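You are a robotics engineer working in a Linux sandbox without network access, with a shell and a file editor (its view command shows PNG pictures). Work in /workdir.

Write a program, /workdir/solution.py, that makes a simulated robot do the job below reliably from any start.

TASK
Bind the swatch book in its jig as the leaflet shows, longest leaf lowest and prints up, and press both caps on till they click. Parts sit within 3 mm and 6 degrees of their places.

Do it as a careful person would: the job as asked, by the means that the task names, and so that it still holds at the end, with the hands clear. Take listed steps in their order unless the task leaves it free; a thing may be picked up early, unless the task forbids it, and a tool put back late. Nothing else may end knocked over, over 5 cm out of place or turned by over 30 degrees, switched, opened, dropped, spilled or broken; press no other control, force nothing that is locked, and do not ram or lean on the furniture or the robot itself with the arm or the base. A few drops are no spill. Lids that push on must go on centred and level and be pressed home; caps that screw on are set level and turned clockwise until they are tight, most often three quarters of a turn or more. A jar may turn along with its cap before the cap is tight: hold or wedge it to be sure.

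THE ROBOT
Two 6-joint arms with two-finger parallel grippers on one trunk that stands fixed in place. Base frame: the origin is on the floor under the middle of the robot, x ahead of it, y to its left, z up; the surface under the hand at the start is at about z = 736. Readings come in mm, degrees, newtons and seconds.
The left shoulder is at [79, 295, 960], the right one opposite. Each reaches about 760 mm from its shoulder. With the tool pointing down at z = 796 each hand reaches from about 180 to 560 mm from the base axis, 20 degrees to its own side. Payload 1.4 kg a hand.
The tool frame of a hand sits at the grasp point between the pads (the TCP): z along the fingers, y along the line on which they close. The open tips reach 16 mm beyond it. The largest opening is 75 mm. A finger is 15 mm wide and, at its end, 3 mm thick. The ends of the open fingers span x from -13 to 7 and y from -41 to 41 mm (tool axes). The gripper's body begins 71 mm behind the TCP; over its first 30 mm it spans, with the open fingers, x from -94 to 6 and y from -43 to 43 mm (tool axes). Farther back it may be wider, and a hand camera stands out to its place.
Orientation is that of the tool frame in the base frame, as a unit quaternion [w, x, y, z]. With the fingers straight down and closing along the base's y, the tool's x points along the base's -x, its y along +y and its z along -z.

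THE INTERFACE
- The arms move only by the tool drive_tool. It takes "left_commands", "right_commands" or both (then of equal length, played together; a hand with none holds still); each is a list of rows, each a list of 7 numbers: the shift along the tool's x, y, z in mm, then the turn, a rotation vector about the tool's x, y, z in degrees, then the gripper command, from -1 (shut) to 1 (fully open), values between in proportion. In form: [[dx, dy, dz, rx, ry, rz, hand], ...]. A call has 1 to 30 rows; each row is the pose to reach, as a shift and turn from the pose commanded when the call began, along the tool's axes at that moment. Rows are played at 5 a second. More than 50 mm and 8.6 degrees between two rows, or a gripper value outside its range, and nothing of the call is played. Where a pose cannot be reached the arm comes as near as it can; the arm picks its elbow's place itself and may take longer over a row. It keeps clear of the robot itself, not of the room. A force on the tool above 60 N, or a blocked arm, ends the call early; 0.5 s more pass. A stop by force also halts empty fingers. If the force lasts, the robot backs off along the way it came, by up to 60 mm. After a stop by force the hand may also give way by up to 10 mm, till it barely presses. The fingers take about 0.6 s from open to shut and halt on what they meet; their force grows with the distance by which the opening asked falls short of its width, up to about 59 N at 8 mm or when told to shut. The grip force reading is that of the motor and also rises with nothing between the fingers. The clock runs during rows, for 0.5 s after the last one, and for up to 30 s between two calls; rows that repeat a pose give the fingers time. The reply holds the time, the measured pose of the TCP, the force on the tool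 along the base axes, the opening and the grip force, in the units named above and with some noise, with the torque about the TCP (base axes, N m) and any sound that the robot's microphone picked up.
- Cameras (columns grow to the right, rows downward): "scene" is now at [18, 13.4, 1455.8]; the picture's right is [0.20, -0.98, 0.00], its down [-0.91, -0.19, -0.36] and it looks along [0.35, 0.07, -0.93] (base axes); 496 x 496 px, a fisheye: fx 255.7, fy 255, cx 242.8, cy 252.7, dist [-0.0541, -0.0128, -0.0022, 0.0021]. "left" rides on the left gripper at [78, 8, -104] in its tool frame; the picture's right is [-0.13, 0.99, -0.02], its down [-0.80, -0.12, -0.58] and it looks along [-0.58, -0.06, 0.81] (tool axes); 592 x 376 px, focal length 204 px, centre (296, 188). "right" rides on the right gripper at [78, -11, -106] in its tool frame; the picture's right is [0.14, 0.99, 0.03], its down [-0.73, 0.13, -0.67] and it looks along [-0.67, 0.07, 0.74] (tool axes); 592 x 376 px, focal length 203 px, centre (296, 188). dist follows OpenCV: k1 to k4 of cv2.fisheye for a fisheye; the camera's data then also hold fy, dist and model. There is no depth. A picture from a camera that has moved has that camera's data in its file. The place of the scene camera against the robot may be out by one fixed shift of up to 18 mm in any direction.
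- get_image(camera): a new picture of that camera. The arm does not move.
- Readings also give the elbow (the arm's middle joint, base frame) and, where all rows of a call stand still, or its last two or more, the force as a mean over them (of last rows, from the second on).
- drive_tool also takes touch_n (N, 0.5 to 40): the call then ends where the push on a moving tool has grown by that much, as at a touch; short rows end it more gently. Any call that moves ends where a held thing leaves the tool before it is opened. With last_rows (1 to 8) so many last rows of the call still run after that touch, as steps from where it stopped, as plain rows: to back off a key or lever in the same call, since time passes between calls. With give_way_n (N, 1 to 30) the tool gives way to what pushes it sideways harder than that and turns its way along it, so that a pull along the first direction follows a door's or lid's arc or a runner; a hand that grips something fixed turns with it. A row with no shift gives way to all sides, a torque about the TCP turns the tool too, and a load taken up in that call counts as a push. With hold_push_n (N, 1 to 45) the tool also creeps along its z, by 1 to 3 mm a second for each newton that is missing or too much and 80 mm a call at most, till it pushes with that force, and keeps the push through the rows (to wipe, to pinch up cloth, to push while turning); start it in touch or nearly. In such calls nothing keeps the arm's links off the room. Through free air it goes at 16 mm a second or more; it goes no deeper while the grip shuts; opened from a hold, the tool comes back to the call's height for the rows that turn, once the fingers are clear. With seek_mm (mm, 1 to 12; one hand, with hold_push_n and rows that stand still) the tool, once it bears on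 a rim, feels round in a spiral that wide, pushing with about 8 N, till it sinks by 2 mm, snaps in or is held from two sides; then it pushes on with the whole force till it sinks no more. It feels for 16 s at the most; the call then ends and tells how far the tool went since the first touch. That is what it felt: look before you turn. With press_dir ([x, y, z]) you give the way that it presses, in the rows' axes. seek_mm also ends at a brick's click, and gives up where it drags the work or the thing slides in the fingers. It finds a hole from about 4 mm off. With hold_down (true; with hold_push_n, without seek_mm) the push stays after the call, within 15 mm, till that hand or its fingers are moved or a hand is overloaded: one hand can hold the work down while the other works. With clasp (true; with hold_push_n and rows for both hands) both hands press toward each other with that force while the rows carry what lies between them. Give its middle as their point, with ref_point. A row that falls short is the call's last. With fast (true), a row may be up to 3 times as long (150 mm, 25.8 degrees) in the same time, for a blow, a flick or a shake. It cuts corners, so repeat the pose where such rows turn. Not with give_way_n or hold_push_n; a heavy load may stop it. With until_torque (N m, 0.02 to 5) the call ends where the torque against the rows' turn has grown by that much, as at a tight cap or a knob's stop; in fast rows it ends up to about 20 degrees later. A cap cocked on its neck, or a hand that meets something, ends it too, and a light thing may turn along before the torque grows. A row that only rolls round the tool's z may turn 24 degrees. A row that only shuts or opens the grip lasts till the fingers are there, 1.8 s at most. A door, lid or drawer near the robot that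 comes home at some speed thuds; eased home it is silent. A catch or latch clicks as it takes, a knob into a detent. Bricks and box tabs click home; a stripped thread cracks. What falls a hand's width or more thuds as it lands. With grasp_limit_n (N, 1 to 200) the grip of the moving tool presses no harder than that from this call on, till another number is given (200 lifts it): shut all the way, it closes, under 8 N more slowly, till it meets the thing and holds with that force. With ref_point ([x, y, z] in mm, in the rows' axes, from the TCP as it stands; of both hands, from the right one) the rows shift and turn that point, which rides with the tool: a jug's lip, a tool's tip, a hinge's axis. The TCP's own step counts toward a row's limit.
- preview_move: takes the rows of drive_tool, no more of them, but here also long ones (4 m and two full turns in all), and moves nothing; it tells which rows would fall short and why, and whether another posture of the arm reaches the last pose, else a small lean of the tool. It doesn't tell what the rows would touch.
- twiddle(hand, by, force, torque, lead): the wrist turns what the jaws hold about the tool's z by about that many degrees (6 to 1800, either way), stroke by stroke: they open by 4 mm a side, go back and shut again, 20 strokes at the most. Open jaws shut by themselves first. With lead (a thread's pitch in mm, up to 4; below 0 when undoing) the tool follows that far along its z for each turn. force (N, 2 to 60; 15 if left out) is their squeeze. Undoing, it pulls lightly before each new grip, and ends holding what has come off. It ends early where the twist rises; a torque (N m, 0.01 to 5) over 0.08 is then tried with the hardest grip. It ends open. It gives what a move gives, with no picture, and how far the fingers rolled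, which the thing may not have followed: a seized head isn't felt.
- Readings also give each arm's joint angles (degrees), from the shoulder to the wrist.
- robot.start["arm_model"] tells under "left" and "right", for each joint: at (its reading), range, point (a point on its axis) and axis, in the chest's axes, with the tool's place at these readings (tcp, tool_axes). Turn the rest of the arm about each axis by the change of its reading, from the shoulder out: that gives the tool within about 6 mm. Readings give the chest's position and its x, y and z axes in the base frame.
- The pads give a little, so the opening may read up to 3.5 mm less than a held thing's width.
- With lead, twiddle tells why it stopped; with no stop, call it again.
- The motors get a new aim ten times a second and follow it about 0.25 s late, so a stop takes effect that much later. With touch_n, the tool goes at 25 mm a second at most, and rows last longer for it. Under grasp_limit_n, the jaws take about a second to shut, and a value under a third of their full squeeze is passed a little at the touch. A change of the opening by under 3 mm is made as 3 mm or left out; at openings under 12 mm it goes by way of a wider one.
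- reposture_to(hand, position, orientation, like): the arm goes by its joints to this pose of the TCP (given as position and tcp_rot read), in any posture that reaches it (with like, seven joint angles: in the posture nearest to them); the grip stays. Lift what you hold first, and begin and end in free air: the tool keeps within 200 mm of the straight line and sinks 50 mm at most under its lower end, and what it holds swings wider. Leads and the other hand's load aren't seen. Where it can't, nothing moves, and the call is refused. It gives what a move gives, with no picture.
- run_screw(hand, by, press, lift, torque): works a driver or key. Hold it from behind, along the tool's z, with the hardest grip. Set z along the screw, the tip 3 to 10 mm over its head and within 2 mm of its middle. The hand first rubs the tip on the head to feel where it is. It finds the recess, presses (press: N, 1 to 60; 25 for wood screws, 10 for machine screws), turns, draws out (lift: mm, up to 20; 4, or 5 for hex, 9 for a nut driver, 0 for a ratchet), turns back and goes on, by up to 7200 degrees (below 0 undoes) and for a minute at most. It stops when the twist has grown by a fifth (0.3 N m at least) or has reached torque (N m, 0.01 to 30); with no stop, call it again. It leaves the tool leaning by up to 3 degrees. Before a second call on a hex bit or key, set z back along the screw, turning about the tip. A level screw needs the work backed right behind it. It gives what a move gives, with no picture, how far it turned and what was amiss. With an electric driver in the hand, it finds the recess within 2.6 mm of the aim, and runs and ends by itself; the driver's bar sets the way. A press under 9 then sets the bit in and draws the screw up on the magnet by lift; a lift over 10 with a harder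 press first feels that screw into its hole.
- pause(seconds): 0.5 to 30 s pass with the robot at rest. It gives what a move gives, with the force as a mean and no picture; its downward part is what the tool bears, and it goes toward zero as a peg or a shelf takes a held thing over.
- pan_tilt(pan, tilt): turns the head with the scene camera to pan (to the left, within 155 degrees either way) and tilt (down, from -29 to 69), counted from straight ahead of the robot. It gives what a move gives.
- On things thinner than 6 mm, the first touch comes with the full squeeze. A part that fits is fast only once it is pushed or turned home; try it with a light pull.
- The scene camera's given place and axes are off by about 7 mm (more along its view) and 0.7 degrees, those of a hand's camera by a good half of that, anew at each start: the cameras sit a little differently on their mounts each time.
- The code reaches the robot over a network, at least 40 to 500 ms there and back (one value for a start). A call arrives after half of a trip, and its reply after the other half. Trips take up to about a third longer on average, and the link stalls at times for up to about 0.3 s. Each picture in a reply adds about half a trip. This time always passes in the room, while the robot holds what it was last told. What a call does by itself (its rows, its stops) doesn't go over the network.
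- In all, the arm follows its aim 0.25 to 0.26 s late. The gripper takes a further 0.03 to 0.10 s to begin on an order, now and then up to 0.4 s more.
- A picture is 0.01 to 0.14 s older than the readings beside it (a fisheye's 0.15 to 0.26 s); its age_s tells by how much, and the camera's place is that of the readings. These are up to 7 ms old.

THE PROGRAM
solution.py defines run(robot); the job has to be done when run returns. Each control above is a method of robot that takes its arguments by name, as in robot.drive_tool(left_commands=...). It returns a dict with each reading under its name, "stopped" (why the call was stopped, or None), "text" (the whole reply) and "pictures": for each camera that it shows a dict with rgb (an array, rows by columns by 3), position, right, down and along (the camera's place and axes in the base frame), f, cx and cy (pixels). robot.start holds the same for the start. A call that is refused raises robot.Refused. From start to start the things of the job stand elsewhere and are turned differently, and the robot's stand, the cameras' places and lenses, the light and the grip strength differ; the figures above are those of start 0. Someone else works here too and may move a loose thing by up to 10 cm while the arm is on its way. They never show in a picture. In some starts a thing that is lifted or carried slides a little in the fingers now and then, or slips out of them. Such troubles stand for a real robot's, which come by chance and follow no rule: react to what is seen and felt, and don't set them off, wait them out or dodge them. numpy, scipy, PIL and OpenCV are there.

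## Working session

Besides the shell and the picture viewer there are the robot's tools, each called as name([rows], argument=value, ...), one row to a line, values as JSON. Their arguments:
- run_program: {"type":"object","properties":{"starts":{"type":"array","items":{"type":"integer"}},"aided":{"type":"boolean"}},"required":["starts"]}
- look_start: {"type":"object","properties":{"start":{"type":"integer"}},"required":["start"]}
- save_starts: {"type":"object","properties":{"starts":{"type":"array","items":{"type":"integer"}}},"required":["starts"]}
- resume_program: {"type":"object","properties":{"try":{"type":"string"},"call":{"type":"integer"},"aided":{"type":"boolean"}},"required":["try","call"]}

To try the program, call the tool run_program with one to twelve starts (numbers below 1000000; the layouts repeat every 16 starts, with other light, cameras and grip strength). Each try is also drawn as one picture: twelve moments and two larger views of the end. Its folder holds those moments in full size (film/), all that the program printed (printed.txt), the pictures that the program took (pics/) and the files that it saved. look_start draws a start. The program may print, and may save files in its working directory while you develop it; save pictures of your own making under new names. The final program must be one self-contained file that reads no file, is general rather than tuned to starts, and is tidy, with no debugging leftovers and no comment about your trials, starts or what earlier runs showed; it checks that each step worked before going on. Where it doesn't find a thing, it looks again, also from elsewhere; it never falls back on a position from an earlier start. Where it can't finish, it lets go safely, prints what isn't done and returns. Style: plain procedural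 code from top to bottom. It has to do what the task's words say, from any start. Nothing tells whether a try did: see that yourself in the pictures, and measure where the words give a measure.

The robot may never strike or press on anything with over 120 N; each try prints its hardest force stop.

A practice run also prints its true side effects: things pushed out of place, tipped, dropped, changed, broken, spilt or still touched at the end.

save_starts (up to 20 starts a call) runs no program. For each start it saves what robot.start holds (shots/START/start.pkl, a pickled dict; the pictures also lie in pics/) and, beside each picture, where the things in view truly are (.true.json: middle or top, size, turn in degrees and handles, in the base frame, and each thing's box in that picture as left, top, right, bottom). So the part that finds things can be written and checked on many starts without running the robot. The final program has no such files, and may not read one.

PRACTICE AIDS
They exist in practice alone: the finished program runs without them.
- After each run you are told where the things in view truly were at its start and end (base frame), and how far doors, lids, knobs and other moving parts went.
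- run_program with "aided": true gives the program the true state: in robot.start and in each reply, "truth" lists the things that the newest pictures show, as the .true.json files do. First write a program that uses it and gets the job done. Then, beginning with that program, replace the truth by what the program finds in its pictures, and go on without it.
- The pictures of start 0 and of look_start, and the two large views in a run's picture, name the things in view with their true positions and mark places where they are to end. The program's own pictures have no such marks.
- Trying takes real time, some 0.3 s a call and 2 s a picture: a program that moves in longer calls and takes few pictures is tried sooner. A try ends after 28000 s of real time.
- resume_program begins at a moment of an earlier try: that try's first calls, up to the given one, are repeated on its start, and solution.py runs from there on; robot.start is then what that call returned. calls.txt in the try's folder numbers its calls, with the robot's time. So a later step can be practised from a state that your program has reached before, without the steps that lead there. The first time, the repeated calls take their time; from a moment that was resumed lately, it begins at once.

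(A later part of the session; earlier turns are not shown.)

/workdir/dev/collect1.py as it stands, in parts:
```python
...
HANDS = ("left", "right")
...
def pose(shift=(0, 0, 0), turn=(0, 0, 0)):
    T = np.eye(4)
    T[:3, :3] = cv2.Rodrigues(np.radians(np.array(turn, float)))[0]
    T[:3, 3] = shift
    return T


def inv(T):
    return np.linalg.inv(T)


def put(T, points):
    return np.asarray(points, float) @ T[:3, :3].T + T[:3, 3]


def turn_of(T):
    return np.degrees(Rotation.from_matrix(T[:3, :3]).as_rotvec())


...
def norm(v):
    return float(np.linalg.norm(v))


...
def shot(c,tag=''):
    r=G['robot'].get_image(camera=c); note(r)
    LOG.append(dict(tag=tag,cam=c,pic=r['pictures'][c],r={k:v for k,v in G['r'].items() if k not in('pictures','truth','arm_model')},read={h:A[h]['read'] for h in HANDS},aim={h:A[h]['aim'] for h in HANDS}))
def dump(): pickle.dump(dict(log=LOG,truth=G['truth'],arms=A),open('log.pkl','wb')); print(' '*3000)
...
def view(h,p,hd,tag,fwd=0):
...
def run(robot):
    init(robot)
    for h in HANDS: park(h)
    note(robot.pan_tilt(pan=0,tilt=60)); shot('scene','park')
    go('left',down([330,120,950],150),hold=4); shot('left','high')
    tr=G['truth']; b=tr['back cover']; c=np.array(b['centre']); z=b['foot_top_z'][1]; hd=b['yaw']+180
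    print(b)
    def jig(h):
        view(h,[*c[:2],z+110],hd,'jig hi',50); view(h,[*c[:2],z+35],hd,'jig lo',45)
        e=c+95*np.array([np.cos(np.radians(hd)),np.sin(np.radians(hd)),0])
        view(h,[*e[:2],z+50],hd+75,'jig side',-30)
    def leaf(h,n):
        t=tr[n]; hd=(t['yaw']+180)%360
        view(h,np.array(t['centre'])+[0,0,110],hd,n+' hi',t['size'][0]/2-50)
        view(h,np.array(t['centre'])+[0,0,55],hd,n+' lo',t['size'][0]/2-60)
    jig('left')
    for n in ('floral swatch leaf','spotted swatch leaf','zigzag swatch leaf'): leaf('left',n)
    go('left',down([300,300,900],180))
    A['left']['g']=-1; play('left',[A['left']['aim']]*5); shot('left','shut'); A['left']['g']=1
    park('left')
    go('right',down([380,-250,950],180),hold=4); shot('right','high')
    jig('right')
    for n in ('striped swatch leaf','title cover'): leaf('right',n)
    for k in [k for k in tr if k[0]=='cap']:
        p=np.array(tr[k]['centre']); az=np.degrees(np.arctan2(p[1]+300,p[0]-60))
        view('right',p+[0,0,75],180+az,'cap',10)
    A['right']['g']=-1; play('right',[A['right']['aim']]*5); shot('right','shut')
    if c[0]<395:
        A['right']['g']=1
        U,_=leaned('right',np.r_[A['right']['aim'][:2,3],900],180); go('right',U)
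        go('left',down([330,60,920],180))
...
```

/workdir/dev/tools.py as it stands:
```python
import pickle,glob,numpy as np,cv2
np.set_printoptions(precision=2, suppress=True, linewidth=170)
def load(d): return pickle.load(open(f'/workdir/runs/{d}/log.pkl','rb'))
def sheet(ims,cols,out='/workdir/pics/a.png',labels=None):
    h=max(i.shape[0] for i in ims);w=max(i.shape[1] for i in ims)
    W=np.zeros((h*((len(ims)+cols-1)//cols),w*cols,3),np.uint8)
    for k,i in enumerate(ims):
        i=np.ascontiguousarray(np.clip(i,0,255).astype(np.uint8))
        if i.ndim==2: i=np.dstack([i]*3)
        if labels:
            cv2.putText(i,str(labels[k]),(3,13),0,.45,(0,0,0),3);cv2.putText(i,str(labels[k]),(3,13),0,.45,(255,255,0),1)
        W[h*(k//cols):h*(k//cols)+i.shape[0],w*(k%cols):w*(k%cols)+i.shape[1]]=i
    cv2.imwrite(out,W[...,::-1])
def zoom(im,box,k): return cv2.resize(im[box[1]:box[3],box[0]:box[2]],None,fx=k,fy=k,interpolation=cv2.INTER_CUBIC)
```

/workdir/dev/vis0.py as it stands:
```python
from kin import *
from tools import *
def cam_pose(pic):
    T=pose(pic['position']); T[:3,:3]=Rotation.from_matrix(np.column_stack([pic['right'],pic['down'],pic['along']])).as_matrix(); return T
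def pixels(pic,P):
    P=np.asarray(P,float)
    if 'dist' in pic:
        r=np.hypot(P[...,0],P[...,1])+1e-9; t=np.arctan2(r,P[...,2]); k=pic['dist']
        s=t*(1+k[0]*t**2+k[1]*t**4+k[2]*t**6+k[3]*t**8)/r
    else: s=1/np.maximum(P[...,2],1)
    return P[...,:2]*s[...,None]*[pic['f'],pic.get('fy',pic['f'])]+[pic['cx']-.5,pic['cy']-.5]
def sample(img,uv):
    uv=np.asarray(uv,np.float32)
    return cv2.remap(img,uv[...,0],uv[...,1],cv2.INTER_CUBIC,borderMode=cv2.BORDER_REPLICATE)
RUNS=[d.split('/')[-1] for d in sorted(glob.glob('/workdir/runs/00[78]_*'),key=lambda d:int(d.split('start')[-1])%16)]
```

View /workdir/pics/a.png

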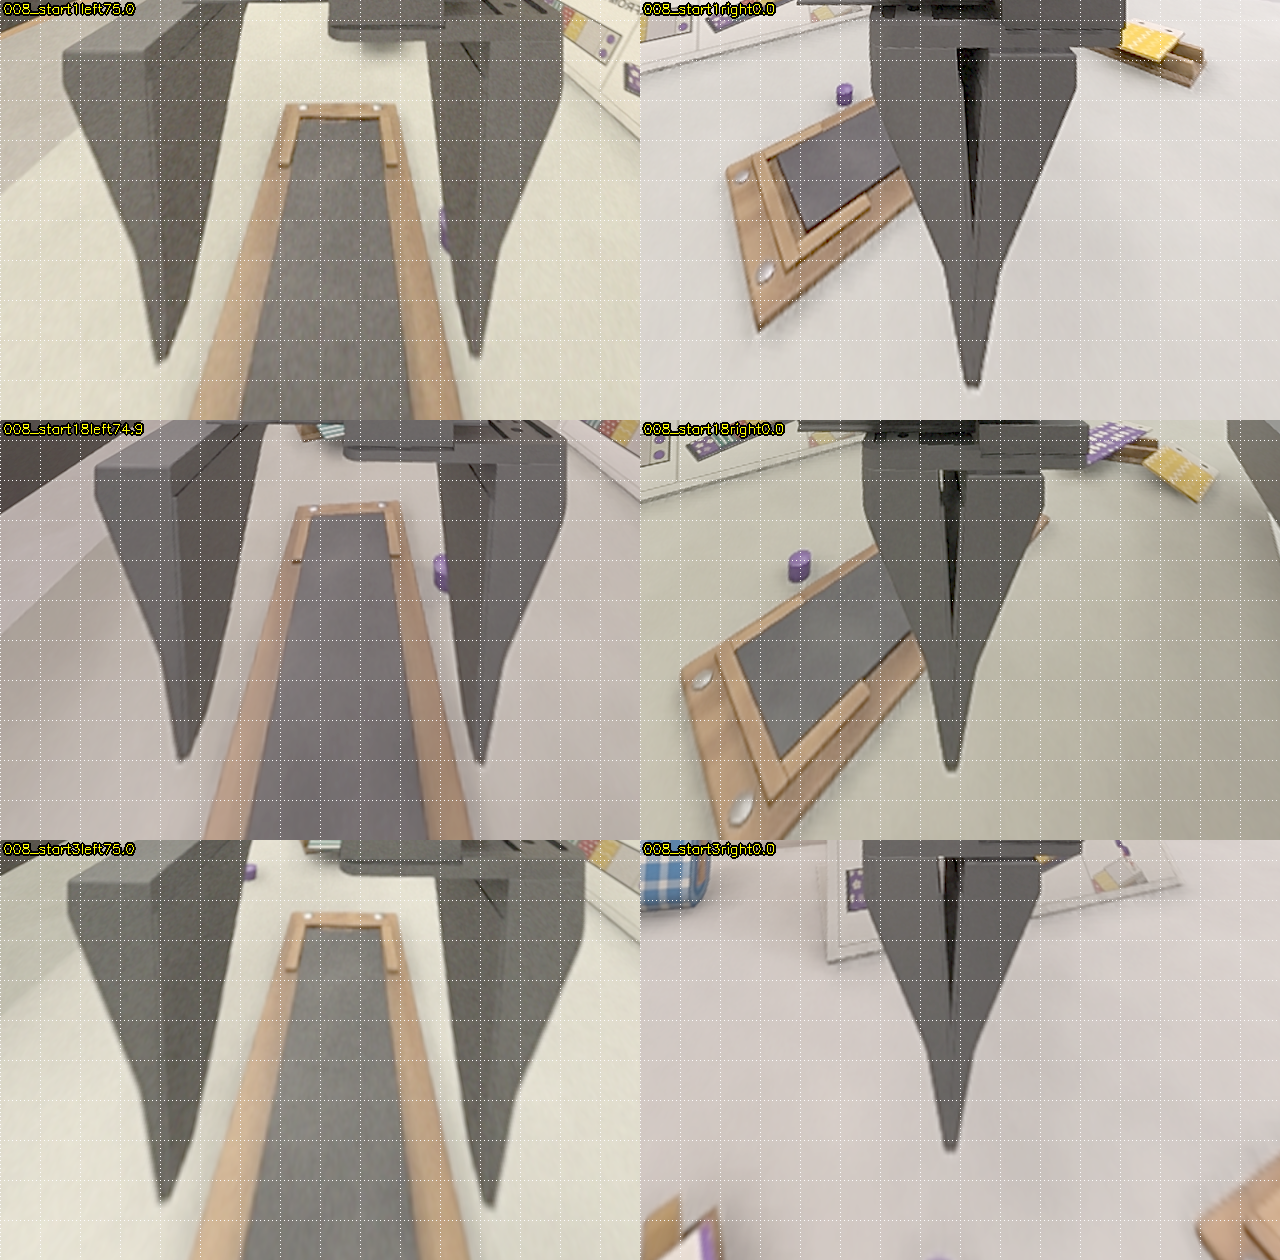

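```bash
cd /workdir/dev; cat >> vis0.py <<'E'
def strokes(corners,step=5.,closed=False,trim=0.):
    c=np.array(corners,float); out=[]
    for a,b in zip(c,np.roll(c,-1,0) if closed else c[1:]):
        L=norm(b-a); n=step if isinstance(step,int) else max(1,round(L/step))
        t=np.linspace(trim/L,1-trim/L,n+1)[:,None]; p=a+(b-a)*t; out.append(np.stack([p[:-1],p[1:]],1))
    return np.concatenate(out)
def find_edges(img,ends,reach):
    d=ends[:,1]-ends[:,0]; n=np.stack([d[:,1],-d[:,0]],1)/(np.linalg.norm(d,axis=1)[:,None]+1e-9)
    off=np.arange(-reach-1,reach+1.01,.25)
    al=ends[:,:1]+d[:,None]*np.linspace(.1,.9,5)[None,:,None]
    uv=al[:,:,None]+n[:,None,None]*off[None,None,:,None]
    prof=sample(img,uv.reshape(-1,len(off),2)).reshape(len(ends),5,len(off),-1).mean(1)
    g=prof[:,:-6]-prof[:,6:]; g=g[...,0] if g.shape[-1]==1 else np.linalg.norm(g,axis=-1)
    off=off[4:-4]; c=g[:,1:-1]; peak=(c>=g[:,:-2])&(c>g[:,2:])
    sc=np.where(peak,c,0)*(1-.4*(off/reach)**2); k=sc.argmax(1); i=np.arange(len(k))
    a,b,c=g[i,k],g[i,k+1],g[i,k+2]
    s=off[k]+.125*(a-c)/np.minimum(a-2*b+c,-1e-9)
    mid=ends.mean(1); pt=mid+n*s[:,None]
    inside=((ends>2)&(ends<np.array(img.shape[1::-1])-3)).all((1,2))
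    ok=inside&(sc[i,k]>0)
    return np.where(ok[:,None],pt,mid),n,np.where(ok,b,0)
def draw(im,ends,k=1,col=(0,255,0),org=(0,0)):
    for a,b in ((ends-org+.5)*k-.5)*16: cv2.line(im,tuple(a.astype(int).tolist()),tuple(b.astype(int).tolist()),col,1,cv2.LINE_AA,4)
    return im
E
cat > cal_fing.py <<'E'
from vis0 import *
from scipy.sparse import lil_matrix
# shape: kink y,z ; top y,z ; tip half ; heel x,y ; back x,y ; front x kink, top
S0=np.array([7.5,-11.5,23.5,-50,1.7,-6,0,-45,0,6,6,0,16.])
def fingers(S,w):
    ky,kz,ty,tz,th,hx,hy,bx,by,kx,tx,iy,hz=S
    outer=[(tx,ty,tz),(kx,ky,kz),(6,th,16)]; inner=[(6,iy,16),(hx,hy,hz),(bx,by,-30)]
    E=[strokes(outer,8,trim=2),strokes([outer[-1],inner[0]],1,trim=.4)]
    if w>30: E+=[strokes(inner[:2],3,trim=2),strokes(inner[1:],8,trim=3)]
    E=np.concatenate(E)+[0,w/2,0]
    return np.concatenate([E[:,::-1],E*[1,-1,1]])
C=[]
for d in RUNS:
    lg=load(d)['log']
    for h in HANDS:
        es=[e for e in lg if e['cam']==h and e['tag']!='fingers']
        op=[e for e in es if e['tag']!='shut']; sh=[e for e in es if e['tag']=='shut']
        Ms=[inv(e['read'][h])@cam_pose(e['pic']) for e in es]
        M=pose(np.median([m[:3,3] for m in Ms],0),np.median([turn_of(m) for m in Ms],0))
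        V=[(np.median([e['pic']['rgb'].mean(2) for e in op],0).astype(np.float32),75.)]+[(e['pic']['rgb'].mean(2).astype(np.float32),0.) for e in sh]
        C.append(dict(d=d,h=h,M=M,V=V,pic=op[0]['pic'],x=np.zeros(6)))
def ends(c,x,S,w): return pixels(c['pic'],put(inv(pose(x[:3])@c['M']@pose(turn=x[3:])),fingers(S,w)))
SG=np.array([3,3,3,.3,.3,.3]); S=S0.copy()
def res(c,x,S): return np.concatenate([((ends(c,x,S,w).mean(1)-p)*n).sum(1)*(g>8)/.3 for (im,w),(p,n,g) in zip(c['V'],c['m'])]+[x/SG])
for it,reach in enumerate((14,8,4,3,2,2)):
    for c in C:
        c['m']=[find_edges(-im,ends(c,c['x'],S,w),reach) for im,w in c['V']]
        c['x']=least_squares(lambda x:res(c,x,S),c['x'],loss='soft_l1',f_scale=2).x
    if it>=2:
        ns=[len(res(c,c['x'],S)) for c in C]; sp=lil_matrix((sum(ns)+len(S),len(S)+6*len(C))); sp[:,:len(S)]=1; o=0
        for i,n in enumerate(ns): sp[o:o+n,len(S)+6*i:len(S)+6*i+6]=1; o+=n
        f=lambda v:np.concatenate([res(c,v[len(S0)+6*i:][:6],v[:len(S0)]) for i,c in enumerate(C)]+[(v[:len(S0)]-S0)/10])
        r=least_squares(f,np.concatenate([S]+[c['x'] for c in C]),jac_sparsity=sp,loss='soft_l1',f_scale=2,max_nfev=25,x_scale='jac',tr_options=dict(atol=1e-10,btol=1e-10))
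        S=r.x[:len(S0)]
        for i,c in enumerate(C): c['x']=r.x[len(S0)+6*i:][:6]
        print(S,np.median(abs(r.fun))*.3,r.cost)
X=np.array([c['x'] for c in C]); print(X.mean(0),X.std(0),abs(X).max(0))
pickle.dump({(c['d'],c['h']):pose(c['x'][:3])@c['M']@pose(turn=c['x'][3:]) for c in C},open('mounts.pkl','wb'))
R=np.array([res(c,c['x'],S)[:56]*.3 for c in C]); print(R.mean(0),R.std(0).mean())
I=[]
for c in C[2:5]:
    for im,w in c['V']: I.append(draw(np.dstack([zoom(im,(150,110,440,310),2).clip(0,255).astype(np.uint8)]*3).copy(),ends(c,c['x'],S,w),2,org=(150,110)))
sheet(I,2)
E
time python3 cal_fing.py
```

```text
[  6.04 -10.31  15.98 -34.55   1.53  -5.95  -1.36 -45.96   0.93   6.28   6.57  -0.91  14.56] 0.06823942770562752 595.9903549466707
[  6.21 -10.71  22.7  -50.72   1.59  -5.99  -1.34 -45.92   0.95   6.27   6.66  -0.93  14.56] 0.05811331990835478 543.0215210472294
[   6.2   -10.61   57.84 -135.88    1.59   -5.95   -1.38  -46.      0.96    6.25    7.41   -0.94   14.47] 0.05959635112255199 374.9773283485034
[   6.2   -10.66  100.26 -238.09    1.59   -5.89   -1.41  -46.33    1.04    6.27    7.76   -0.94   14.34] 0.05431631208610171 450.31180396718514
[-1.38  0.44  4.83  0.02 -0.   -0.07] [3.1  2.   4.49 0.18 0.26 0.27] [ 6.95  4.59 12.52  0.52  0.56  0.64]
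[ 0.    0.    0.    0.   -0.05  0.07 -0.1  -0.04  0.03  0.03  0.02  0.01  0.01  0.    0.01 -0.02  0.13  0.    0.    0.03  0.34 -0.05 -0.23 -0.13 -0.07  0.    0.06  0.11
  0.    0.    0.    0.   -0.01  0.08 -0.08 -0.02  0.03  0.02  0.02  0.   -0.02 -0.01 -0.04 -0.05  0.1   0.01 -0.04  0.01  0.32 -0.05 -0.2  -0.13 -0.08 -0.01  0.06  0.13] 0.08269680972579536
real	0m13.269s
user	0m13.167s
sys	0m0.292s
```

View /workdir/pics/a.png

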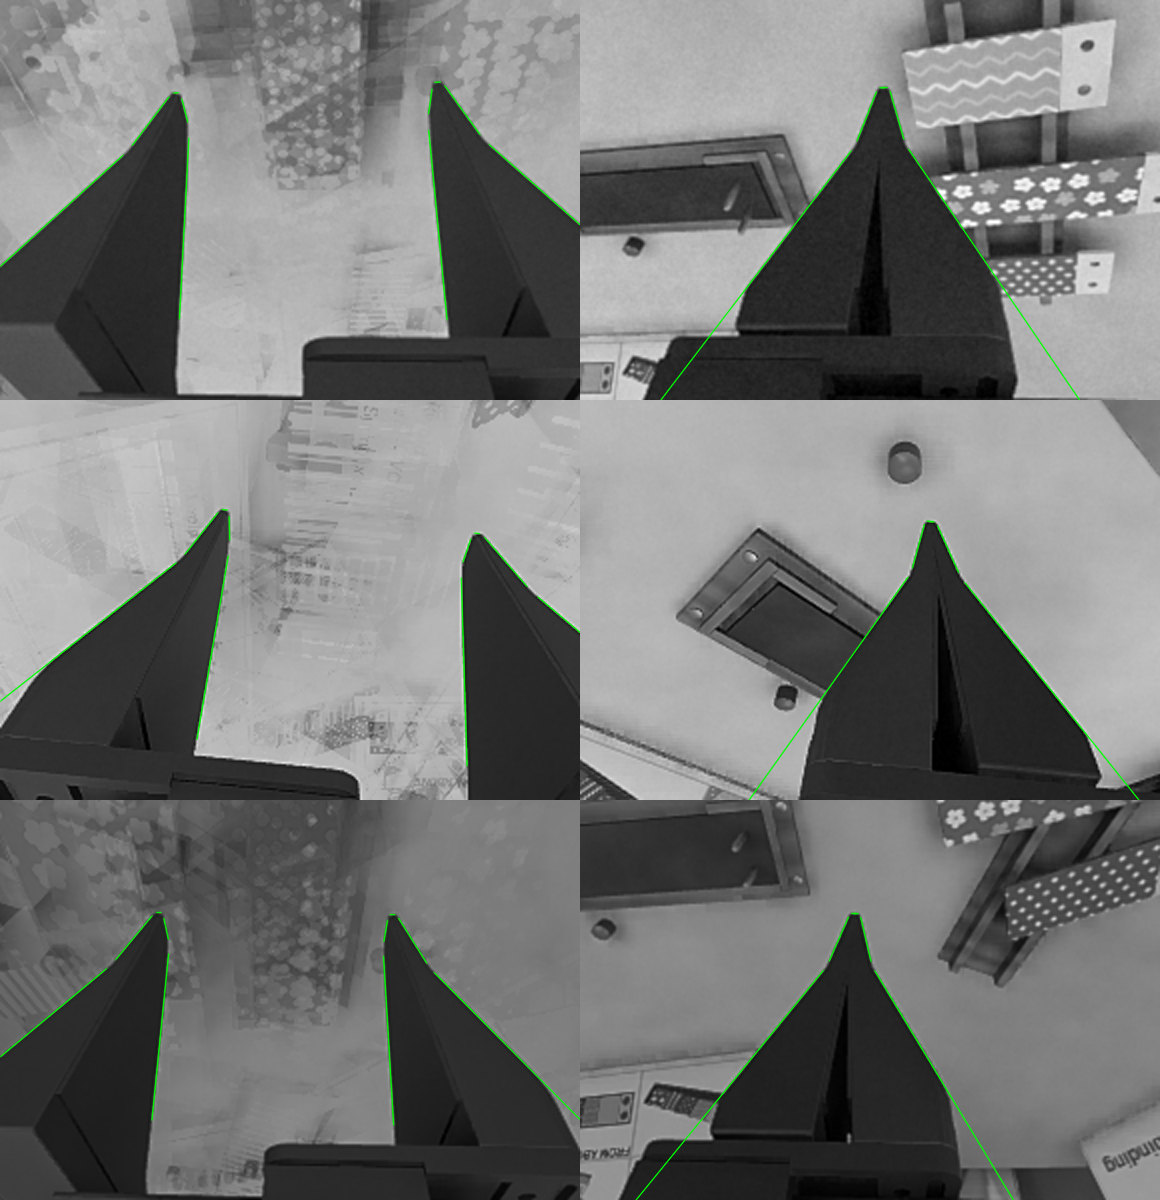

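```bash
cd /workdir/dev; python3 - <<'E'
s=open('cal_fing.py').read()
s=s.replace("S0=np.array([7.5,-11.5,23.5,-50,1.7,-6,0,-45,0,6,6,0,16.])","S0=np.array([6.5,-14.5,21,0,1.7,-5,-1,-43,0,7,7,0,10.,7,12.])")
s=s.replace("ky,kz,ty,tz,th,hx,hy,bx,by,kx,tx,iy,hz=S","ky,kz,ty,w0,th,hx,hy,bx,by,kx,tx,iy,hz,x0,z0=S; tz=-50; w=w if w>1 else w0; iy=0")
s=s.replace("(6,th,16)]; inner=[(6,iy,16)","(x0,th,z0)]; inner=[(x0,iy,z0)").replace("SG=np.array([3,3,3,.3,.3,.3])","SG=np.array([3,2,4,.3,.3,.3])")
s=s.replace("R=np.array([res","#").replace("(14,8,4,3,2,2)","(14,8,4,3,2,2,2)")
open('cal_fing.py','w').write(s)
E
python3 cal_fing.py; sed 's/w=w if w>1 else w0; iy=0/pass/' cal_fing.py > /tmp/cf2.py; PYTHONPATH=. python3 /tmp/cf2.py | tail -2
cat > rect.py <<'E'
from vis0 import *
lg=pickle.load(open('/workdir/runs/003_start2/log.pkl','rb'))
pic=lg[1]['r']['pictures']['left']; K=np.array([[pic['f'],0,295.5],[0,pic['f'],187.5],[0,0,1]])
s=217/215
uv=(np.array([(401,42),(499,39),(486,317),(422,317)])+.5)/1.5-.5
P=np.array([(112.5,30,0),(112.5,-30,0),(-112.5,-30,0),(-112.5,30,0)])*s
_,r,t=cv2.solvePnP(P,uv,K,None); T=pose(t.ravel(),np.degrees(r.ravel()))
print(cam_pose(pic)@T)
x,y=np.meshgrid(np.arange(-150,150,.2),np.arange(50,-50,-.2))
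im=sample(pic['rgb'],pixels(pic,put(T,np.dstack([x,y,0*x]))));im[::50,::5]=255; im[::5,::50]=255
sheet([im],1)
E
python3 rect.py
```

```text
[  7.35 -13.35  22.54  -1.93   2.57  -6.92  -0.37 -44.7    1.71   5.76   6.01   0.    12.52   5.53  14.03] 0.056229041819016314 511.63810770907156
[  7.36 -13.45  22.52  -1.96   2.6   -6.77  -0.39 -44.75   1.72   5.74   5.98   0.    12.48   5.51  13.87] 0.05832725607378 417.5092017328378
[  7.36 -13.46  22.52  -1.96   2.6   -6.74  -0.39 -44.78   1.72   5.75   5.99   0.    12.54   5.51  13.87] 0.05671272277485287 334.0709086127579
[  7.35 -13.47  22.51  -1.95   2.6   -6.74  -0.39 -44.76   1.72   5.75   6.     0.    12.54   5.52  13.86] 0.05643016061637733 334.90002674642994
[  7.35 -13.47  22.51  -1.95   2.6   -6.73  -0.39 -44.77   1.72   5.75   6.     0.    12.54   5.52  13.86] 0.05640968725461483 336.1640019094559
[ 0.06  0.4  -0.25 -0.    0.01 -0.07] [3.21 2.   4.59 0.19 0.26 0.26] [ 6.43  4.73 12.69  0.51  0.57  0.62]
[[ -0.08  -0.99  -0.07 378.4 ]
 [  1.    -0.09   0.05 119.66]
 [ -0.05  -0.07   1.   748.6 ]
 [  0.     0.     0.     1.  ]]Traceback (most recent call last):
  File "/tmp/cf2.py", line 1, in <module>
    from vis0 import *
  File "/workdir/dev/vis0.py", line 1, in <module>
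    from kin import *
  File "/workdir/dev/kin.py", line 2, in <module>
    import cv2
ModuleNotFoundError: No module named 'cv2'
```

View /workdir/pics/a.png

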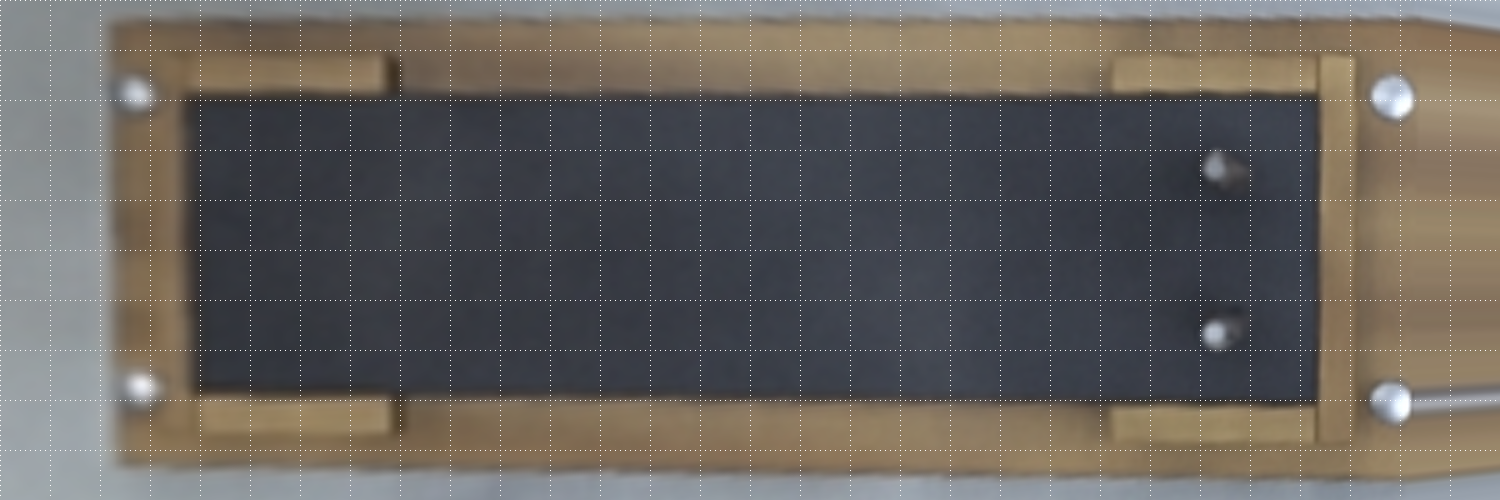

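```bash
cd /workdir/dev
cat >> vis0.py <<'E'
def balanced(pic,C,table):
    x,y=np.meshgrid(np.arange(260,640,8.),np.arange(-520,520,8.))
    P=put(inv(C),np.dstack([x,y,table+0*x])); uv=pixels(pic,P); h,w=pic['rgb'].shape[:2]
    ok=(P[...,2]>50)&(uv>0).all(-1)&(uv<[w-1,h-1]).all(-1)
    c=sample(cv2.blur(pic['rgb'],(3,3)),uv)[ok].astype(float)+1
    c=c[(c.min(1)>.62*c.max(1))]; c=c[c.sum(1)>.6*np.percentile(c.sum(1),90)]
    return (pic['rgb']/np.median(c,0)).astype(np.float32)
def scale_of(tr):
    N={'floral swatch leaf':215,'striped swatch leaf':180,'spotted swatch leaf':145,'zigzag swatch leaf':110,'title cover':75,'back cover':225}
    lo=max((tr[k]['size'][0]-.5)/v for k,v in N.items()); hi=min((tr[k]['size'][0]+.5)/v for k,v in N.items()); return (lo+hi)/2
def table_of(tr): return tr['long leaf rest']['foot_top_z'][0]
E
cat > col.py <<'E'
from vis0 import *
I=[]
for d in RUNS:
    D=load(d); e=D['log'][0]; pic=e['pic']; C=cam_pose(pic); tr=D['truth']; b=balanced(pic,C,740)
    y,x=np.meshgrid(np.arange(620,-620,-2.5),np.arange(820,130,-2.5))
    I.append(sample(b,pixels(pic,put(inv(C),np.dstack([x,y,755+0*x]))))*170)
    out='%2d %.3f'%(int(d.split('start')[1]),scale_of(tr))
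    bb=cv2.GaussianBlur(b,(0,0),1.0)
    for k in ['floral swatch leaf','striped swatch leaf','spotted swatch leaf','zigzag swatch leaf','title cover','back cover','wood',[k for k in tr if k[0]=='cap'][0]]:
        t=tr['back cover' if k=='wood' else k]; T=pose(t['centre'],(0,0,t['yaw']))
        P=np.array([[u,v,0] for u in np.linspace(0,.3,9)*t['size'][0] for v in (-10,0,10)]) if k[0]!='cap' else np.array([[u,v,0] for u in range(-16,17,2) for v in range(-16,17,2)])
        if k=='wood': P=np.array([[u,v,-15] for u in range(-60,60,10) for v in range(25,55,2)])
        c=sample(bb,pixels(pic,put(inv(C)@T,P))[None])
        if k=='wood' or k[0]=='cap': sat=cv2.cvtColor(c,cv2.COLOR_RGB2HSV)[0,:,1]; c=c[:,sat>=np.percentile(sat,80 if k=='wood' else 97)]
        h=cv2.cvtColor(np.median(c,1)[None],cv2.COLOR_RGB2HSV)[0,0]; out+=' |%3d %.2f %.2f'%tuple(h)
    print(out)
sheet(I,4,labels=RUNS)
E
python3 col.py
```

```text
 0 1.078 |260 0.31 1.02 |174 0.33 0.91 |345 0.51 0.95 | 41 0.53 1.28 |301 0.03 1.25 |232 0.08 0.41 | 21 0.23 0.64 |263 0.42 0.73
 1 0.949 |267 0.33 1.02 |172 0.36 0.90 |345 0.61 1.04 | 39 0.65 1.32 |301 0.05 1.04 |261 0.10 0.32 | 20 0.32 0.64 |281 0.19 0.55
18 1.011 |259 0.35 0.99 |182 0.36 0.89 |342 0.56 0.90 | 40 0.57 1.08 |258 0.05 1.39 |252 0.09 0.37 | 21 0.31 0.72 |259 0.45 0.75
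 3 0.949 |268 0.31 0.73 |190 0.35 0.75 |  4 0.51 0.74 | 49 0.56 0.91 |314 0.03 1.17 |230 0.09 0.37 | 25 0.36 0.75 |261 0.39 0.82
 4 1.022 |267 0.29 0.86 |186 0.33 0.86 |  5 0.50 0.87 | 51 0.55 1.15 | 49 0.03 1.14 |236 0.06 0.32 | 29 0.29 0.56 |264 0.37 0.64
 5 0.994 |259 0.30 0.94 |184 0.33 0.84 |352 0.48 0.90 | 45 0.52 1.00 |218 0.08 1.13 |232 0.10 0.40 | 19 0.26 0.74 |261 0.34 0.74
 6 0.991 |264 0.28 0.98 |189 0.37 0.99 |  2 0.51 0.94 | 50 0.57 1.25 |134 0.02 1.11 |226 0.09 0.33 | 25 0.34 0.66 |258 0.43 0.77
 7 0.934 |264 0.35 0.98 |198 0.46 0.94 |  9 0.62 0.94 | 60 0.67 1.04 |235 0.07 1.07 |237 0.13 0.34 | 27 0.40 0.75 |258 0.44 0.81
 8 0.963 |264 0.31 0.81 |169 0.34 0.82 |345 0.54 0.85 | 39 0.52 1.16 | 35 0.03 1.04 |248 0.05 0.31 | 25 0.37 0.65 |264 0.29 0.65
 9 1.004 |268 0.34 0.88 |194 0.41 0.90 |  6 0.60 0.85 | 50 0.68 1.07 |275 0.07 1.18 |250 0.10 0.37 | 20 0.37 0.78 |267 0.32 0.68
10 1.000 |263 0.36 0.92 |183 0.39 0.80 |353 0.55 0.91 | 43 0.63 1.18 |274 0.03 1.14 |245 0.10 0.36 | 28 0.40 0.79 |261 0.42 0.77
11 1.057 |270 0.32 1.05 |184 0.43 1.03 |  3 0.63 1.10 | 48 0.77 1.32 |270 0.02 1.43 |227 0.03 0.40 | 30 0.42 0.82 |259 0.51 0.83
12 1.004 |277 0.29 0.81 |182 0.34 0.94 |357 0.40 0.80 | 48 0.49 1.14 |281 0.05 1.42 |226 0.08 0.46 | 31 0.29 0.70 |261 0.31 0.73
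13 0.987 |263 0.36 0.95 |191 0.39 0.88 |358 0.54 0.94 | 46 0.62 1.17 |264 0.09 1.18 |244 0.12 0.35 | 21 0.33 0.63 | 20 0.35 0.64
14 1.060 |264 0.33 0.79 |177 0.36 0.74 |349 0.54 0.82 | 41 0.60 1.04 |276 0.04 1.10 |237 0.10 0.33 | 26 0.26 0.55 |263 0.48 0.81
15 1.071 |264 0.31 1.05 |189 0.36 0.95 |356 0.48 1.05 | 48 0.54 1.27 |246 0.03 1.41 |249 0.10 0.43 | 28 0.36 0.86 |257 0.44 0.86
```

View /workdir/pics/a.png

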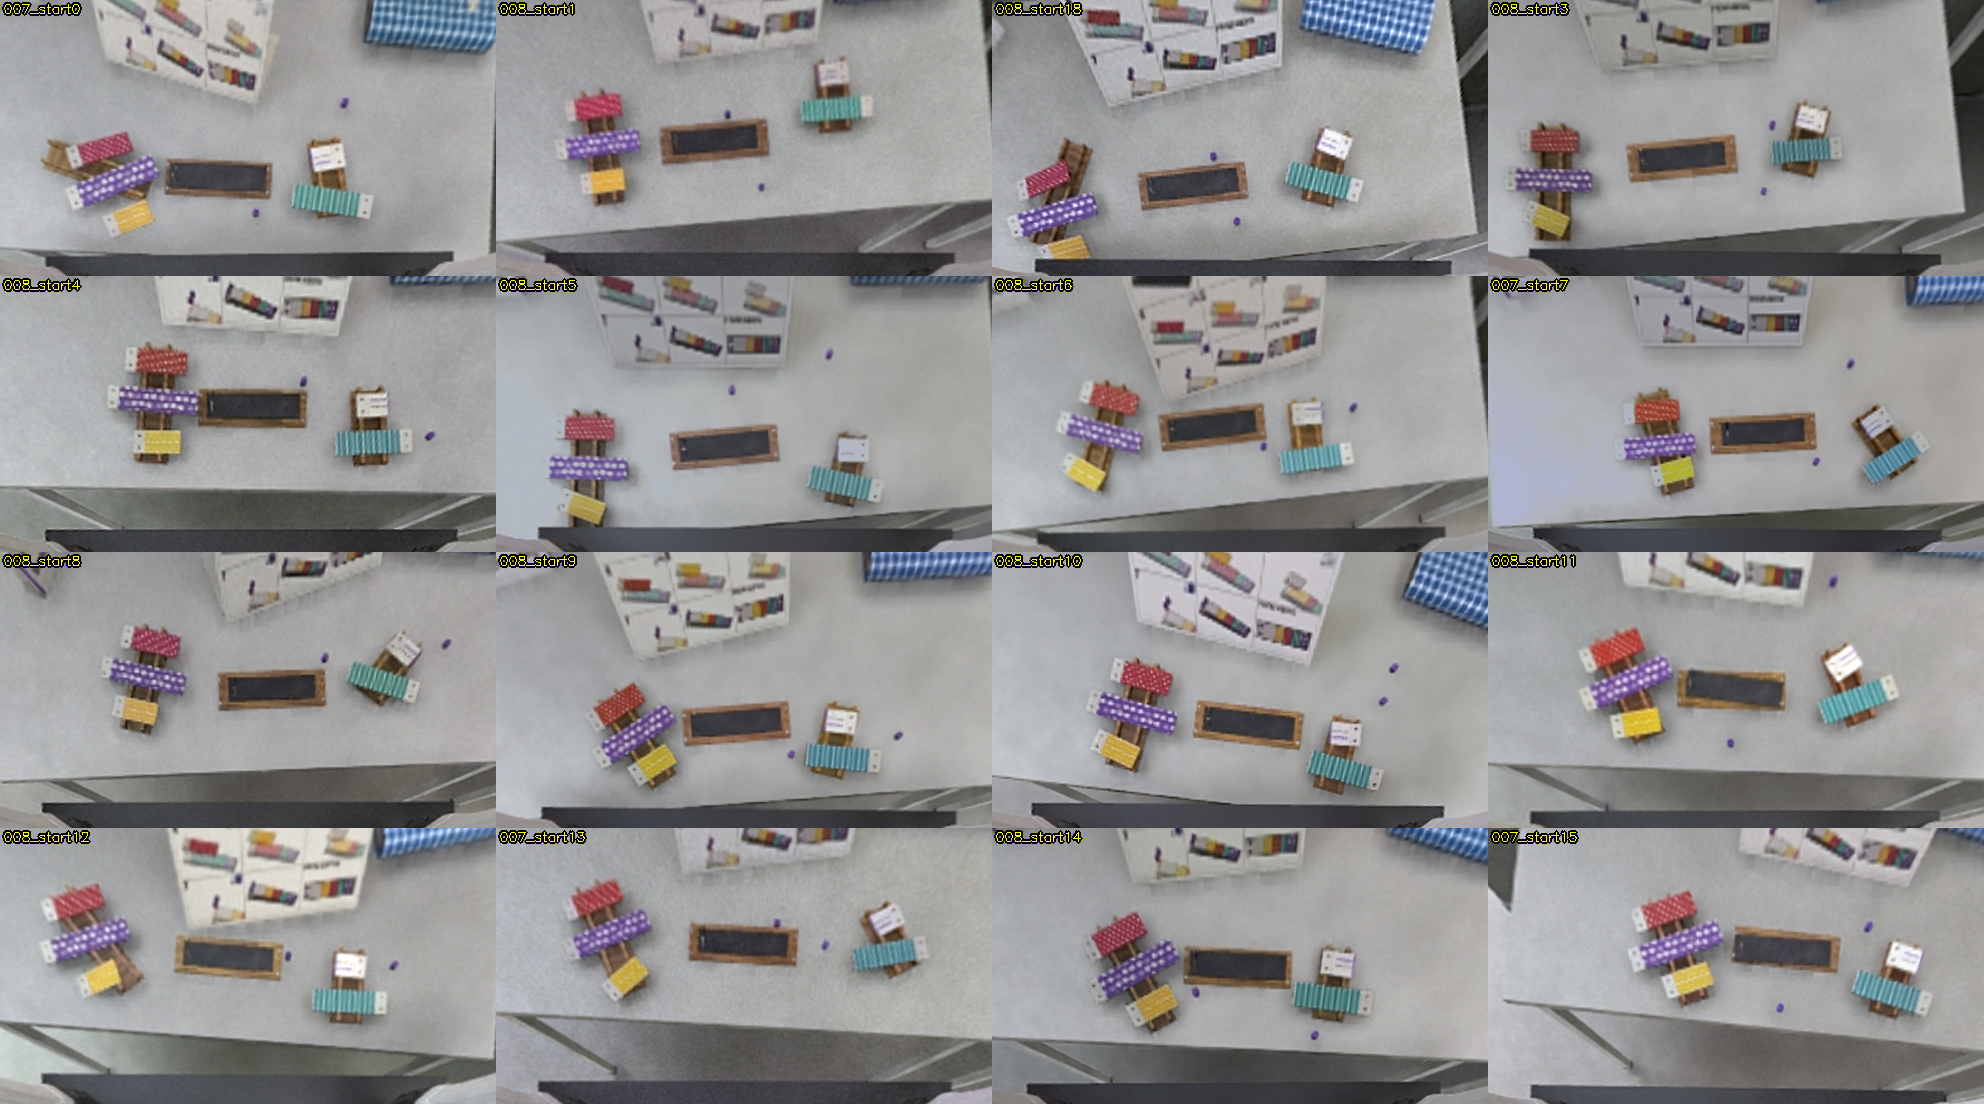

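```bash
cd /workdir/dev; cat > vis.py <<'E'
# ---------------------------------------------------------------- pictures

# Outline of a finger in the tool frame, y counted from its pad: the outer edge down to the tip, then the inner one.
FINGER = np.array([(6, 22.5, -50), (5.75, 7.35, -13.47), (5.52, 2.6, 13.86), (5.52, 0, 13.86), (-6.73, -0.39, 12.54),
                   (-44.8, 1.72, -30)])


def camera_pose(picture):
    T = pose(picture["position"])
    T[:3, :3] = Rotation.from_matrix(np.column_stack([picture[k] for k in ("right", "down", "along")])).as_matrix()
    return T


def pixels(view, points):
    """Where points of the camera's frame lie in its picture."""
    if "dist" in view:
        r = np.hypot(points[..., 0], points[..., 1]) + 1e-9
        t = np.arctan2(r, points[..., 2])
        gain = t * (1 + sum(k * t ** (2 * i + 2) for i, k in enumerate(view["dist"]))) / r
    else:
        gain = 1 / np.maximum(points[..., 2], 1)
    centre = np.array([view["cx"], view["cy"]]) - 0.5
    return points[..., :2] * gain[..., None] * [view["f"], view.get("fy", view["f"])] + centre


def sample(image, uv, how=cv2.INTER_CUBIC):
    uv = np.clip(uv, -9, 999).astype(np.float32)
    return cv2.remap(image, uv[..., 0], uv[..., 1], how)


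def ramp(value, zero, one):
    return np.clip((value - zero) / (one - zero), 0, 1)


def hide(mask, uv, margin=2):
    corners = [np.round(uv).astype(np.int32)]
    cv2.fillPoly(mask, corners, 0)
    cv2.polylines(mask, corners, True, 0, 2 * margin)


def beside_gripper(view, mount, width):
    """1 where a hand's camera sees past its own gripper."""
    mask = np.ones(view["rgb"].shape[:2], np.float32)
    finger = np.vstack([[(6, 25, -66), (6, 25, -54)], FINGER, [(-85, 2, -75)]]) + [0, width / 2, 0]
    body = [(6, -75, -62), (6, 75, -62), (6, 75, -105), (6, -75, -105)]
    for outline in (finger, finger * [1, -1, 1], body):
        hide(mask, pixels(view, put(inv(mount), outline)))
    return mask


def plane_pixels(view, x, y, z):
    """Pixels of points of the base frame, and which of them the view shows."""
    points = put(inv(view["pose"]), np.dstack([x, y, z + 0 * x]))
    uv = pixels(view, points)
    return uv, sample(view["clear"], uv, cv2.INTER_NEAREST) * (points[..., 2] > 30)


def table_colour(view, table):
    uv, seen = plane_pixels(view, *np.meshgrid(np.arange(240, 700, 6.0), np.arange(-600, 600, 6.0)), table)
    rgb = sample(cv2.blur(view["rgb"], (3, 3)), uv)[seen > 0] + 1.0
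    if len(rgb) < 200:
        rgb = view["rgb"][view["clear"] > 0] + 1.0
    pale = rgb.min(1) / rgb.max(1)
    rgb = rgb[pale >= min(0.62, np.median(pale))]
    return np.median(rgb[rgb.sum(1) >= 0.6 * np.percentile(rgb.sum(1), 90)], 0)


def likeness(view, kind):
    """How much (0 to 1) each pixel has this kind of colour."""
    hue, sat, val = cv2.split(cv2.cvtColor(cv2.GaussianBlur(view["colour"], (0, 0), 0.6), cv2.COLOR_RGB2HSV))
    if kind in HUES:
        middle, spread, least_sat, least_val = HUES[kind]
        off = abs((hue - middle + 180) % 360 - 180)
        return (ramp(off, spread + 4, spread - 4) * ramp(sat, 0.7 * least_sat, 1.3 * least_sat)
                * ramp(val, 0.8 * least_val, 1.2 * least_val))
    if kind == "dark":
        return ramp(val, 0.62, 0.48) * ramp(sat * val, 0.17, 0.1)
    if kind == "pale":
        return ramp(val, 0.55, 0.75) * ramp(sat, 0.25, 0.15)
    grey = view["colour"].min(2)
    paper = cv2.morphologyEx(cv2.blur(grey, (2, 2)), cv2.MORPH_CLOSE, np.ones((5, 5) if "dist" in view else (15, 15)))
    return ramp(grey / (paper + 0.01), 0.95, 0.7) * ramp(paper, 0.75, 0.95)


# Hue, its spread, least saturation and least brightness, with the table taken as white.
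HUES = {"purple": (266, 27, 0.22, 0.25), "teal": (183, 24, 0.22, 0.3), "red": (354, 21, 0.4, 0.4),
        "yellow": (52, 18, 0.42, 0.75), "wood": (28, 24, 0.2, 0.25)}


def match(view, boxes, z, xs, ys, headings, step=2.5, count=1):
    """Best (score, pose) of a flat thing at height z. A box is: kind of colour, x from, x to, y from, y to, weight."""
    x, y = np.meshgrid(np.arange(xs[0] - 150, xs[1] + 150, step), np.arange(ys[0] - 150, ys[1] + 150, step))
    uv, seen = plane_pixels(view, x, y, z)
    maps = {kind: (sample(likeness(view, kind), uv, cv2.INTER_LINEAR) * seen + 0.3 * (1 - seen)).astype(np.float32)
            for kind in {box[0] for box in boxes}}
    middle = (min(box[1] for box in boxes) + max(box[2] for box in boxes)) / 2
    n = int(max(np.hypot(abs(box[i] - middle), box[k]) for box in boxes for i in (1, 2) for k in (3, 4)) / step) + 1
    grid = np.dstack([*np.meshgrid(*[np.arange(-n, n + 1) * step] * 2), np.zeros((2 * n + 1,) * 2)])
    best, turn = np.full(x.shape, -9.0), np.zeros(x.shape)
    for heading in headings:
        u, v, _ = put(pose((middle, 0, 0), (0, 0, -heading)), grid).transpose(2, 0, 1)
        kernels = dict.fromkeys(maps, 0)
        for kind, x0, x1, y0, y1, weight in boxes:
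            inside = ramp(np.minimum(u - x0, x1 - u), -step / 2, step / 2)
            inside = inside * ramp(np.minimum(v - y0, y1 - v), -step / 2, step / 2)
            kernels[kind] = kernels[kind] + weight * inside / inside.sum()
        score = sum(cv2.filter2D(maps[kind], -1, kernels[kind]) for kind in maps)
        turn[score > best] = heading
        best = np.maximum(best, score)
    best[(x < xs[0]) | (x > xs[1]) | (y < ys[0]) | (y > ys[1])] = -9
    found = []
    for _ in range(count):
        i = np.unravel_index(best.argmax(), best.shape)
        found.append((best[i], pose((x[i], y[i], z), (0, 0, turn[i])) @ pose((-middle, 0, 0))))
        best[np.hypot(x - x[i], y - y[i]) < 25] = -9
    return found


def strokes(corners, length=6.0, trim=1.5):
    """A line through the corners, cut into short strokes (n x 2 x 3)."""
    parts = []
    for a, b in zip(np.array(corners, float), np.array(corners[1:], float)):
        span = norm(b - a)
        points = a + (b - a) * np.linspace(trim, span - trim, max(1, round(span / length)) + 1)[:, None] / span
        parts.append(np.stack([points[:-1], points[1:]], 1))
    return np.concatenate(parts)


def oblong(x0, x1, half, z=0.0):
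    return np.array([(x1, half, z), (x1, -half, z), (x0, -half, z), (x0, half, z), (x1, half, z)])


def ring(x, y, z, radius, count=12):
    t = np.linspace(2 * np.pi, 0, count + 1)
    return np.column_stack([x + radius * np.cos(t), y + radius * np.sin(t), z + 0 * t])


def find_edges(image, clear, ends, reach):
    """For strokes in a picture: the edge point near each, the stroke's outward normal, and the edge's contrast."""
    along = ends[:, 1] - ends[:, 0]
    normal = along[:, ::-1] * [1, -1] / (np.linalg.norm(along, axis=1)[:, None] + 1e-9)
    offsets = np.arange(-reach - 1, reach + 1.01, 0.25)
    line = ends[:, :1] + along[:, None] * np.linspace(0.1, 0.9, 5)[:, None]
    uv = (line[:, :, None] + normal[:, None, None] * offsets[:, None]).reshape(-1, len(offsets), 2)
    profile = sample(image, uv).reshape(len(ends), 5, len(offsets), -1).mean(1)
    seen = sample(clear, uv, cv2.INTER_NEAREST).reshape(len(ends), 5, -1).min(1)
    fall = profile[:, :-6] - profile[:, 6:]
    fall = fall[..., 0] if image.ndim == 2 else np.linalg.norm(fall, axis=2)
    before, here, after, offsets = fall[:, :-2], fall[:, 1:-1], fall[:, 2:], offsets[4:-4]
    score = here * (here >= before) * (here > after) * seen[:, :-8] * seen[:, 8:] * (1 - 0.4 * (offsets / reach) ** 2)
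    i = np.arange(len(ends)), score.argmax(1)
    shift = offsets[i[1]] + 0.125 * (before[i] - after[i]) / np.minimum(before[i] - 2 * here[i] + after[i], -1e-6)
    good = score[i] > 0
    return ends.mean(1) + normal * (shift * good)[:, None], normal, here[i] * good


def fit(view, outline, spread, image, reaches, start=None, clear=None, contrast=0.12):
    """Numbers x (near 0 by spread) that lay the strokes outline(x) on edges, and which strokes found theirs."""
    x = np.zeros(len(spread)) if start is None else start
    clear = view["clear"] if clear is None else clear
    for reach in reaches:
        point, normal, strength = find_edges(image, clear, pixels(view, outline(x)), reach)
        slack = 0.1 + 0.15 * reach

        def gaps(x):
            return ((pixels(view, outline(x)).mean(1) - point) * normal).sum(1)

        for width in (6 * slack, 3 * slack, 1.5 * slack):
            weight = ramp(strength, contrast / 2, 2 * contrast) / np.hypot(1, gaps(x) / width) / slack
            x = least_squares(lambda x: np.r_[gaps(x) * weight, x / spread], x, x_scale=spread, max_nfev=4).x
    seen = sample(clear, pixels(view, outline(x)), cv2.INTER_NEAREST).min(1) > 0
    return x, np.where(seen, (abs(gaps(x)) < 2 * slack) & (strength > contrast), np.nan)
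E
cat > vt.py <<'E'
from kin import *
from tools import *
exec(open('/workdir/dev/vis.py').read())
from vis0 import draw,RUNS,scale_of,table_of
MO=pickle.load(open('/workdir/dev/mounts.pkl','rb'))
def mkview(d,e):
    v=dict(e['pic']); h=e['cam']
    if h=='scene': v['pose']=camera_pose(v); v['clear']=np.ones(v['rgb'].shape[:2],np.float32)
    else: v['pose']=e['read'][h]@MO[d,h]; v['clear']=beside_gripper(v,MO[d,h],e['r'][h+'_grip_width'])
    v['clear'][[0,1,-2,-1]]=0; v['clear'][:,[0,1,-2,-1]]=0
    v['colour']=(v['rgb']/table_colour(v,740)).astype(np.float32); return v
E
cat > cal_jig.py <<'E'
from vt import *
from scipy.sparse import lil_matrix
JIG=[('dark',-105,105,-27,27,1),('dark',-138,138,-46,46,-.7),('wood',-138,138,33,46,.5),('wood',-138,138,-46,-33,.5),('wood',122,138,-46,46,.25),('wood',-138,-122,-46,46,.25)]
V=[]
for d in RUNS:
    D=load(d); tr=D['truth']; b=tr['back cover']; s=scale_of(tr); tb=table_of(tr); hc=(4 if s>1.015 else 0)+4*s
    for e in D['log']:
        if e['tag'][:3]!='jig': continue
        v=mkview(d,e); c=b['centre']
        sc,T=match(v,JIG,tb+8,(c[0]-50,c[0]+50),(c[1]-50,c[1]+50),b['yaw']+180+np.arange(-12,13,3))[0]
        A=inv(v['pose'])@T; E=strokes(oblong(-137.5,137.5,46),8); F=strokes(oblong(-112.5*s,112.5*s,30*s,hc),8)[:,::-1]
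        out=lambda x:put(A@pose(x[:3],x[3:]),np.concatenate([E,F]))
        sp=np.array([20,20,20,5,5,5.])
        x,ok=fit(v,out,sp,cv2.GaussianBlur(likeness(v,'wood'),(0,0),1),(14,8,4,2))
        V.append(dict(d=d,e=e,v=v,s=s,hc=hc,T=A@pose(x[:3],x[3:]),ok=np.nanmean(ok),W=pose([c[0],c[1],tb+6],(0,0,b['yaw']+180))))
print(np.array([v['ok'] for v in V]))
pickle.dump(V,open('/tmp/jv.pkl','wb'))
I=[]
for w in V[::11]:
    v=w['v'];s=w['s']; E=np.concatenate([strokes(oblong(-137.5,137.5,46),8),strokes(oblong(-112.5*s,112.5*s,30*s,w['hc']),8)]+[strokes(ring(97*s,y*s,w['hc']+30*s,3),trim=0) for y in(-15,15)])
    I.append(draw(zoom(v['rgb'],(130,0,460,250),1.6),pixels(v,put(w['T'],E)),1.6,org=(130,0)))
sheet(I,3)
E
time python3 cal_jig.py
```

```text
[0.92 0.85 0.83 0.91 0.78 0.86 0.91 0.82 0.76 0.83 0.86 0.82 0.9  0.89 0.83 0.84 0.8  0.81 0.9  0.88 0.86 0.84 0.85 0.88 0.84 0.79 0.78 0.87 0.84 0.96 0.93 0.92 0.85
 0.92 0.87 0.86 0.9  0.94 0.91 0.89 0.91 0.84 0.92 0.9  0.78 0.95 0.9  0.83 0.87 0.89 0.86 0.88 0.81 0.85 0.87 0.84 0.85 0.91 0.89 0.73 0.85 0.9  0.84 0.83 0.8  0.78
 0.5  0.48 0.48 0.29 0.45 0.43 0.89 0.88 0.88 0.8  0.85 0.79 0.89 0.88 0.82 0.93 0.92 0.84 0.93 0.87 0.89 0.89 0.84 0.85 0.46 0.44 0.55 0.45 0.51 0.48]
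real	0m9.053s
user	0m8.368s
sys	0m0.973s
```

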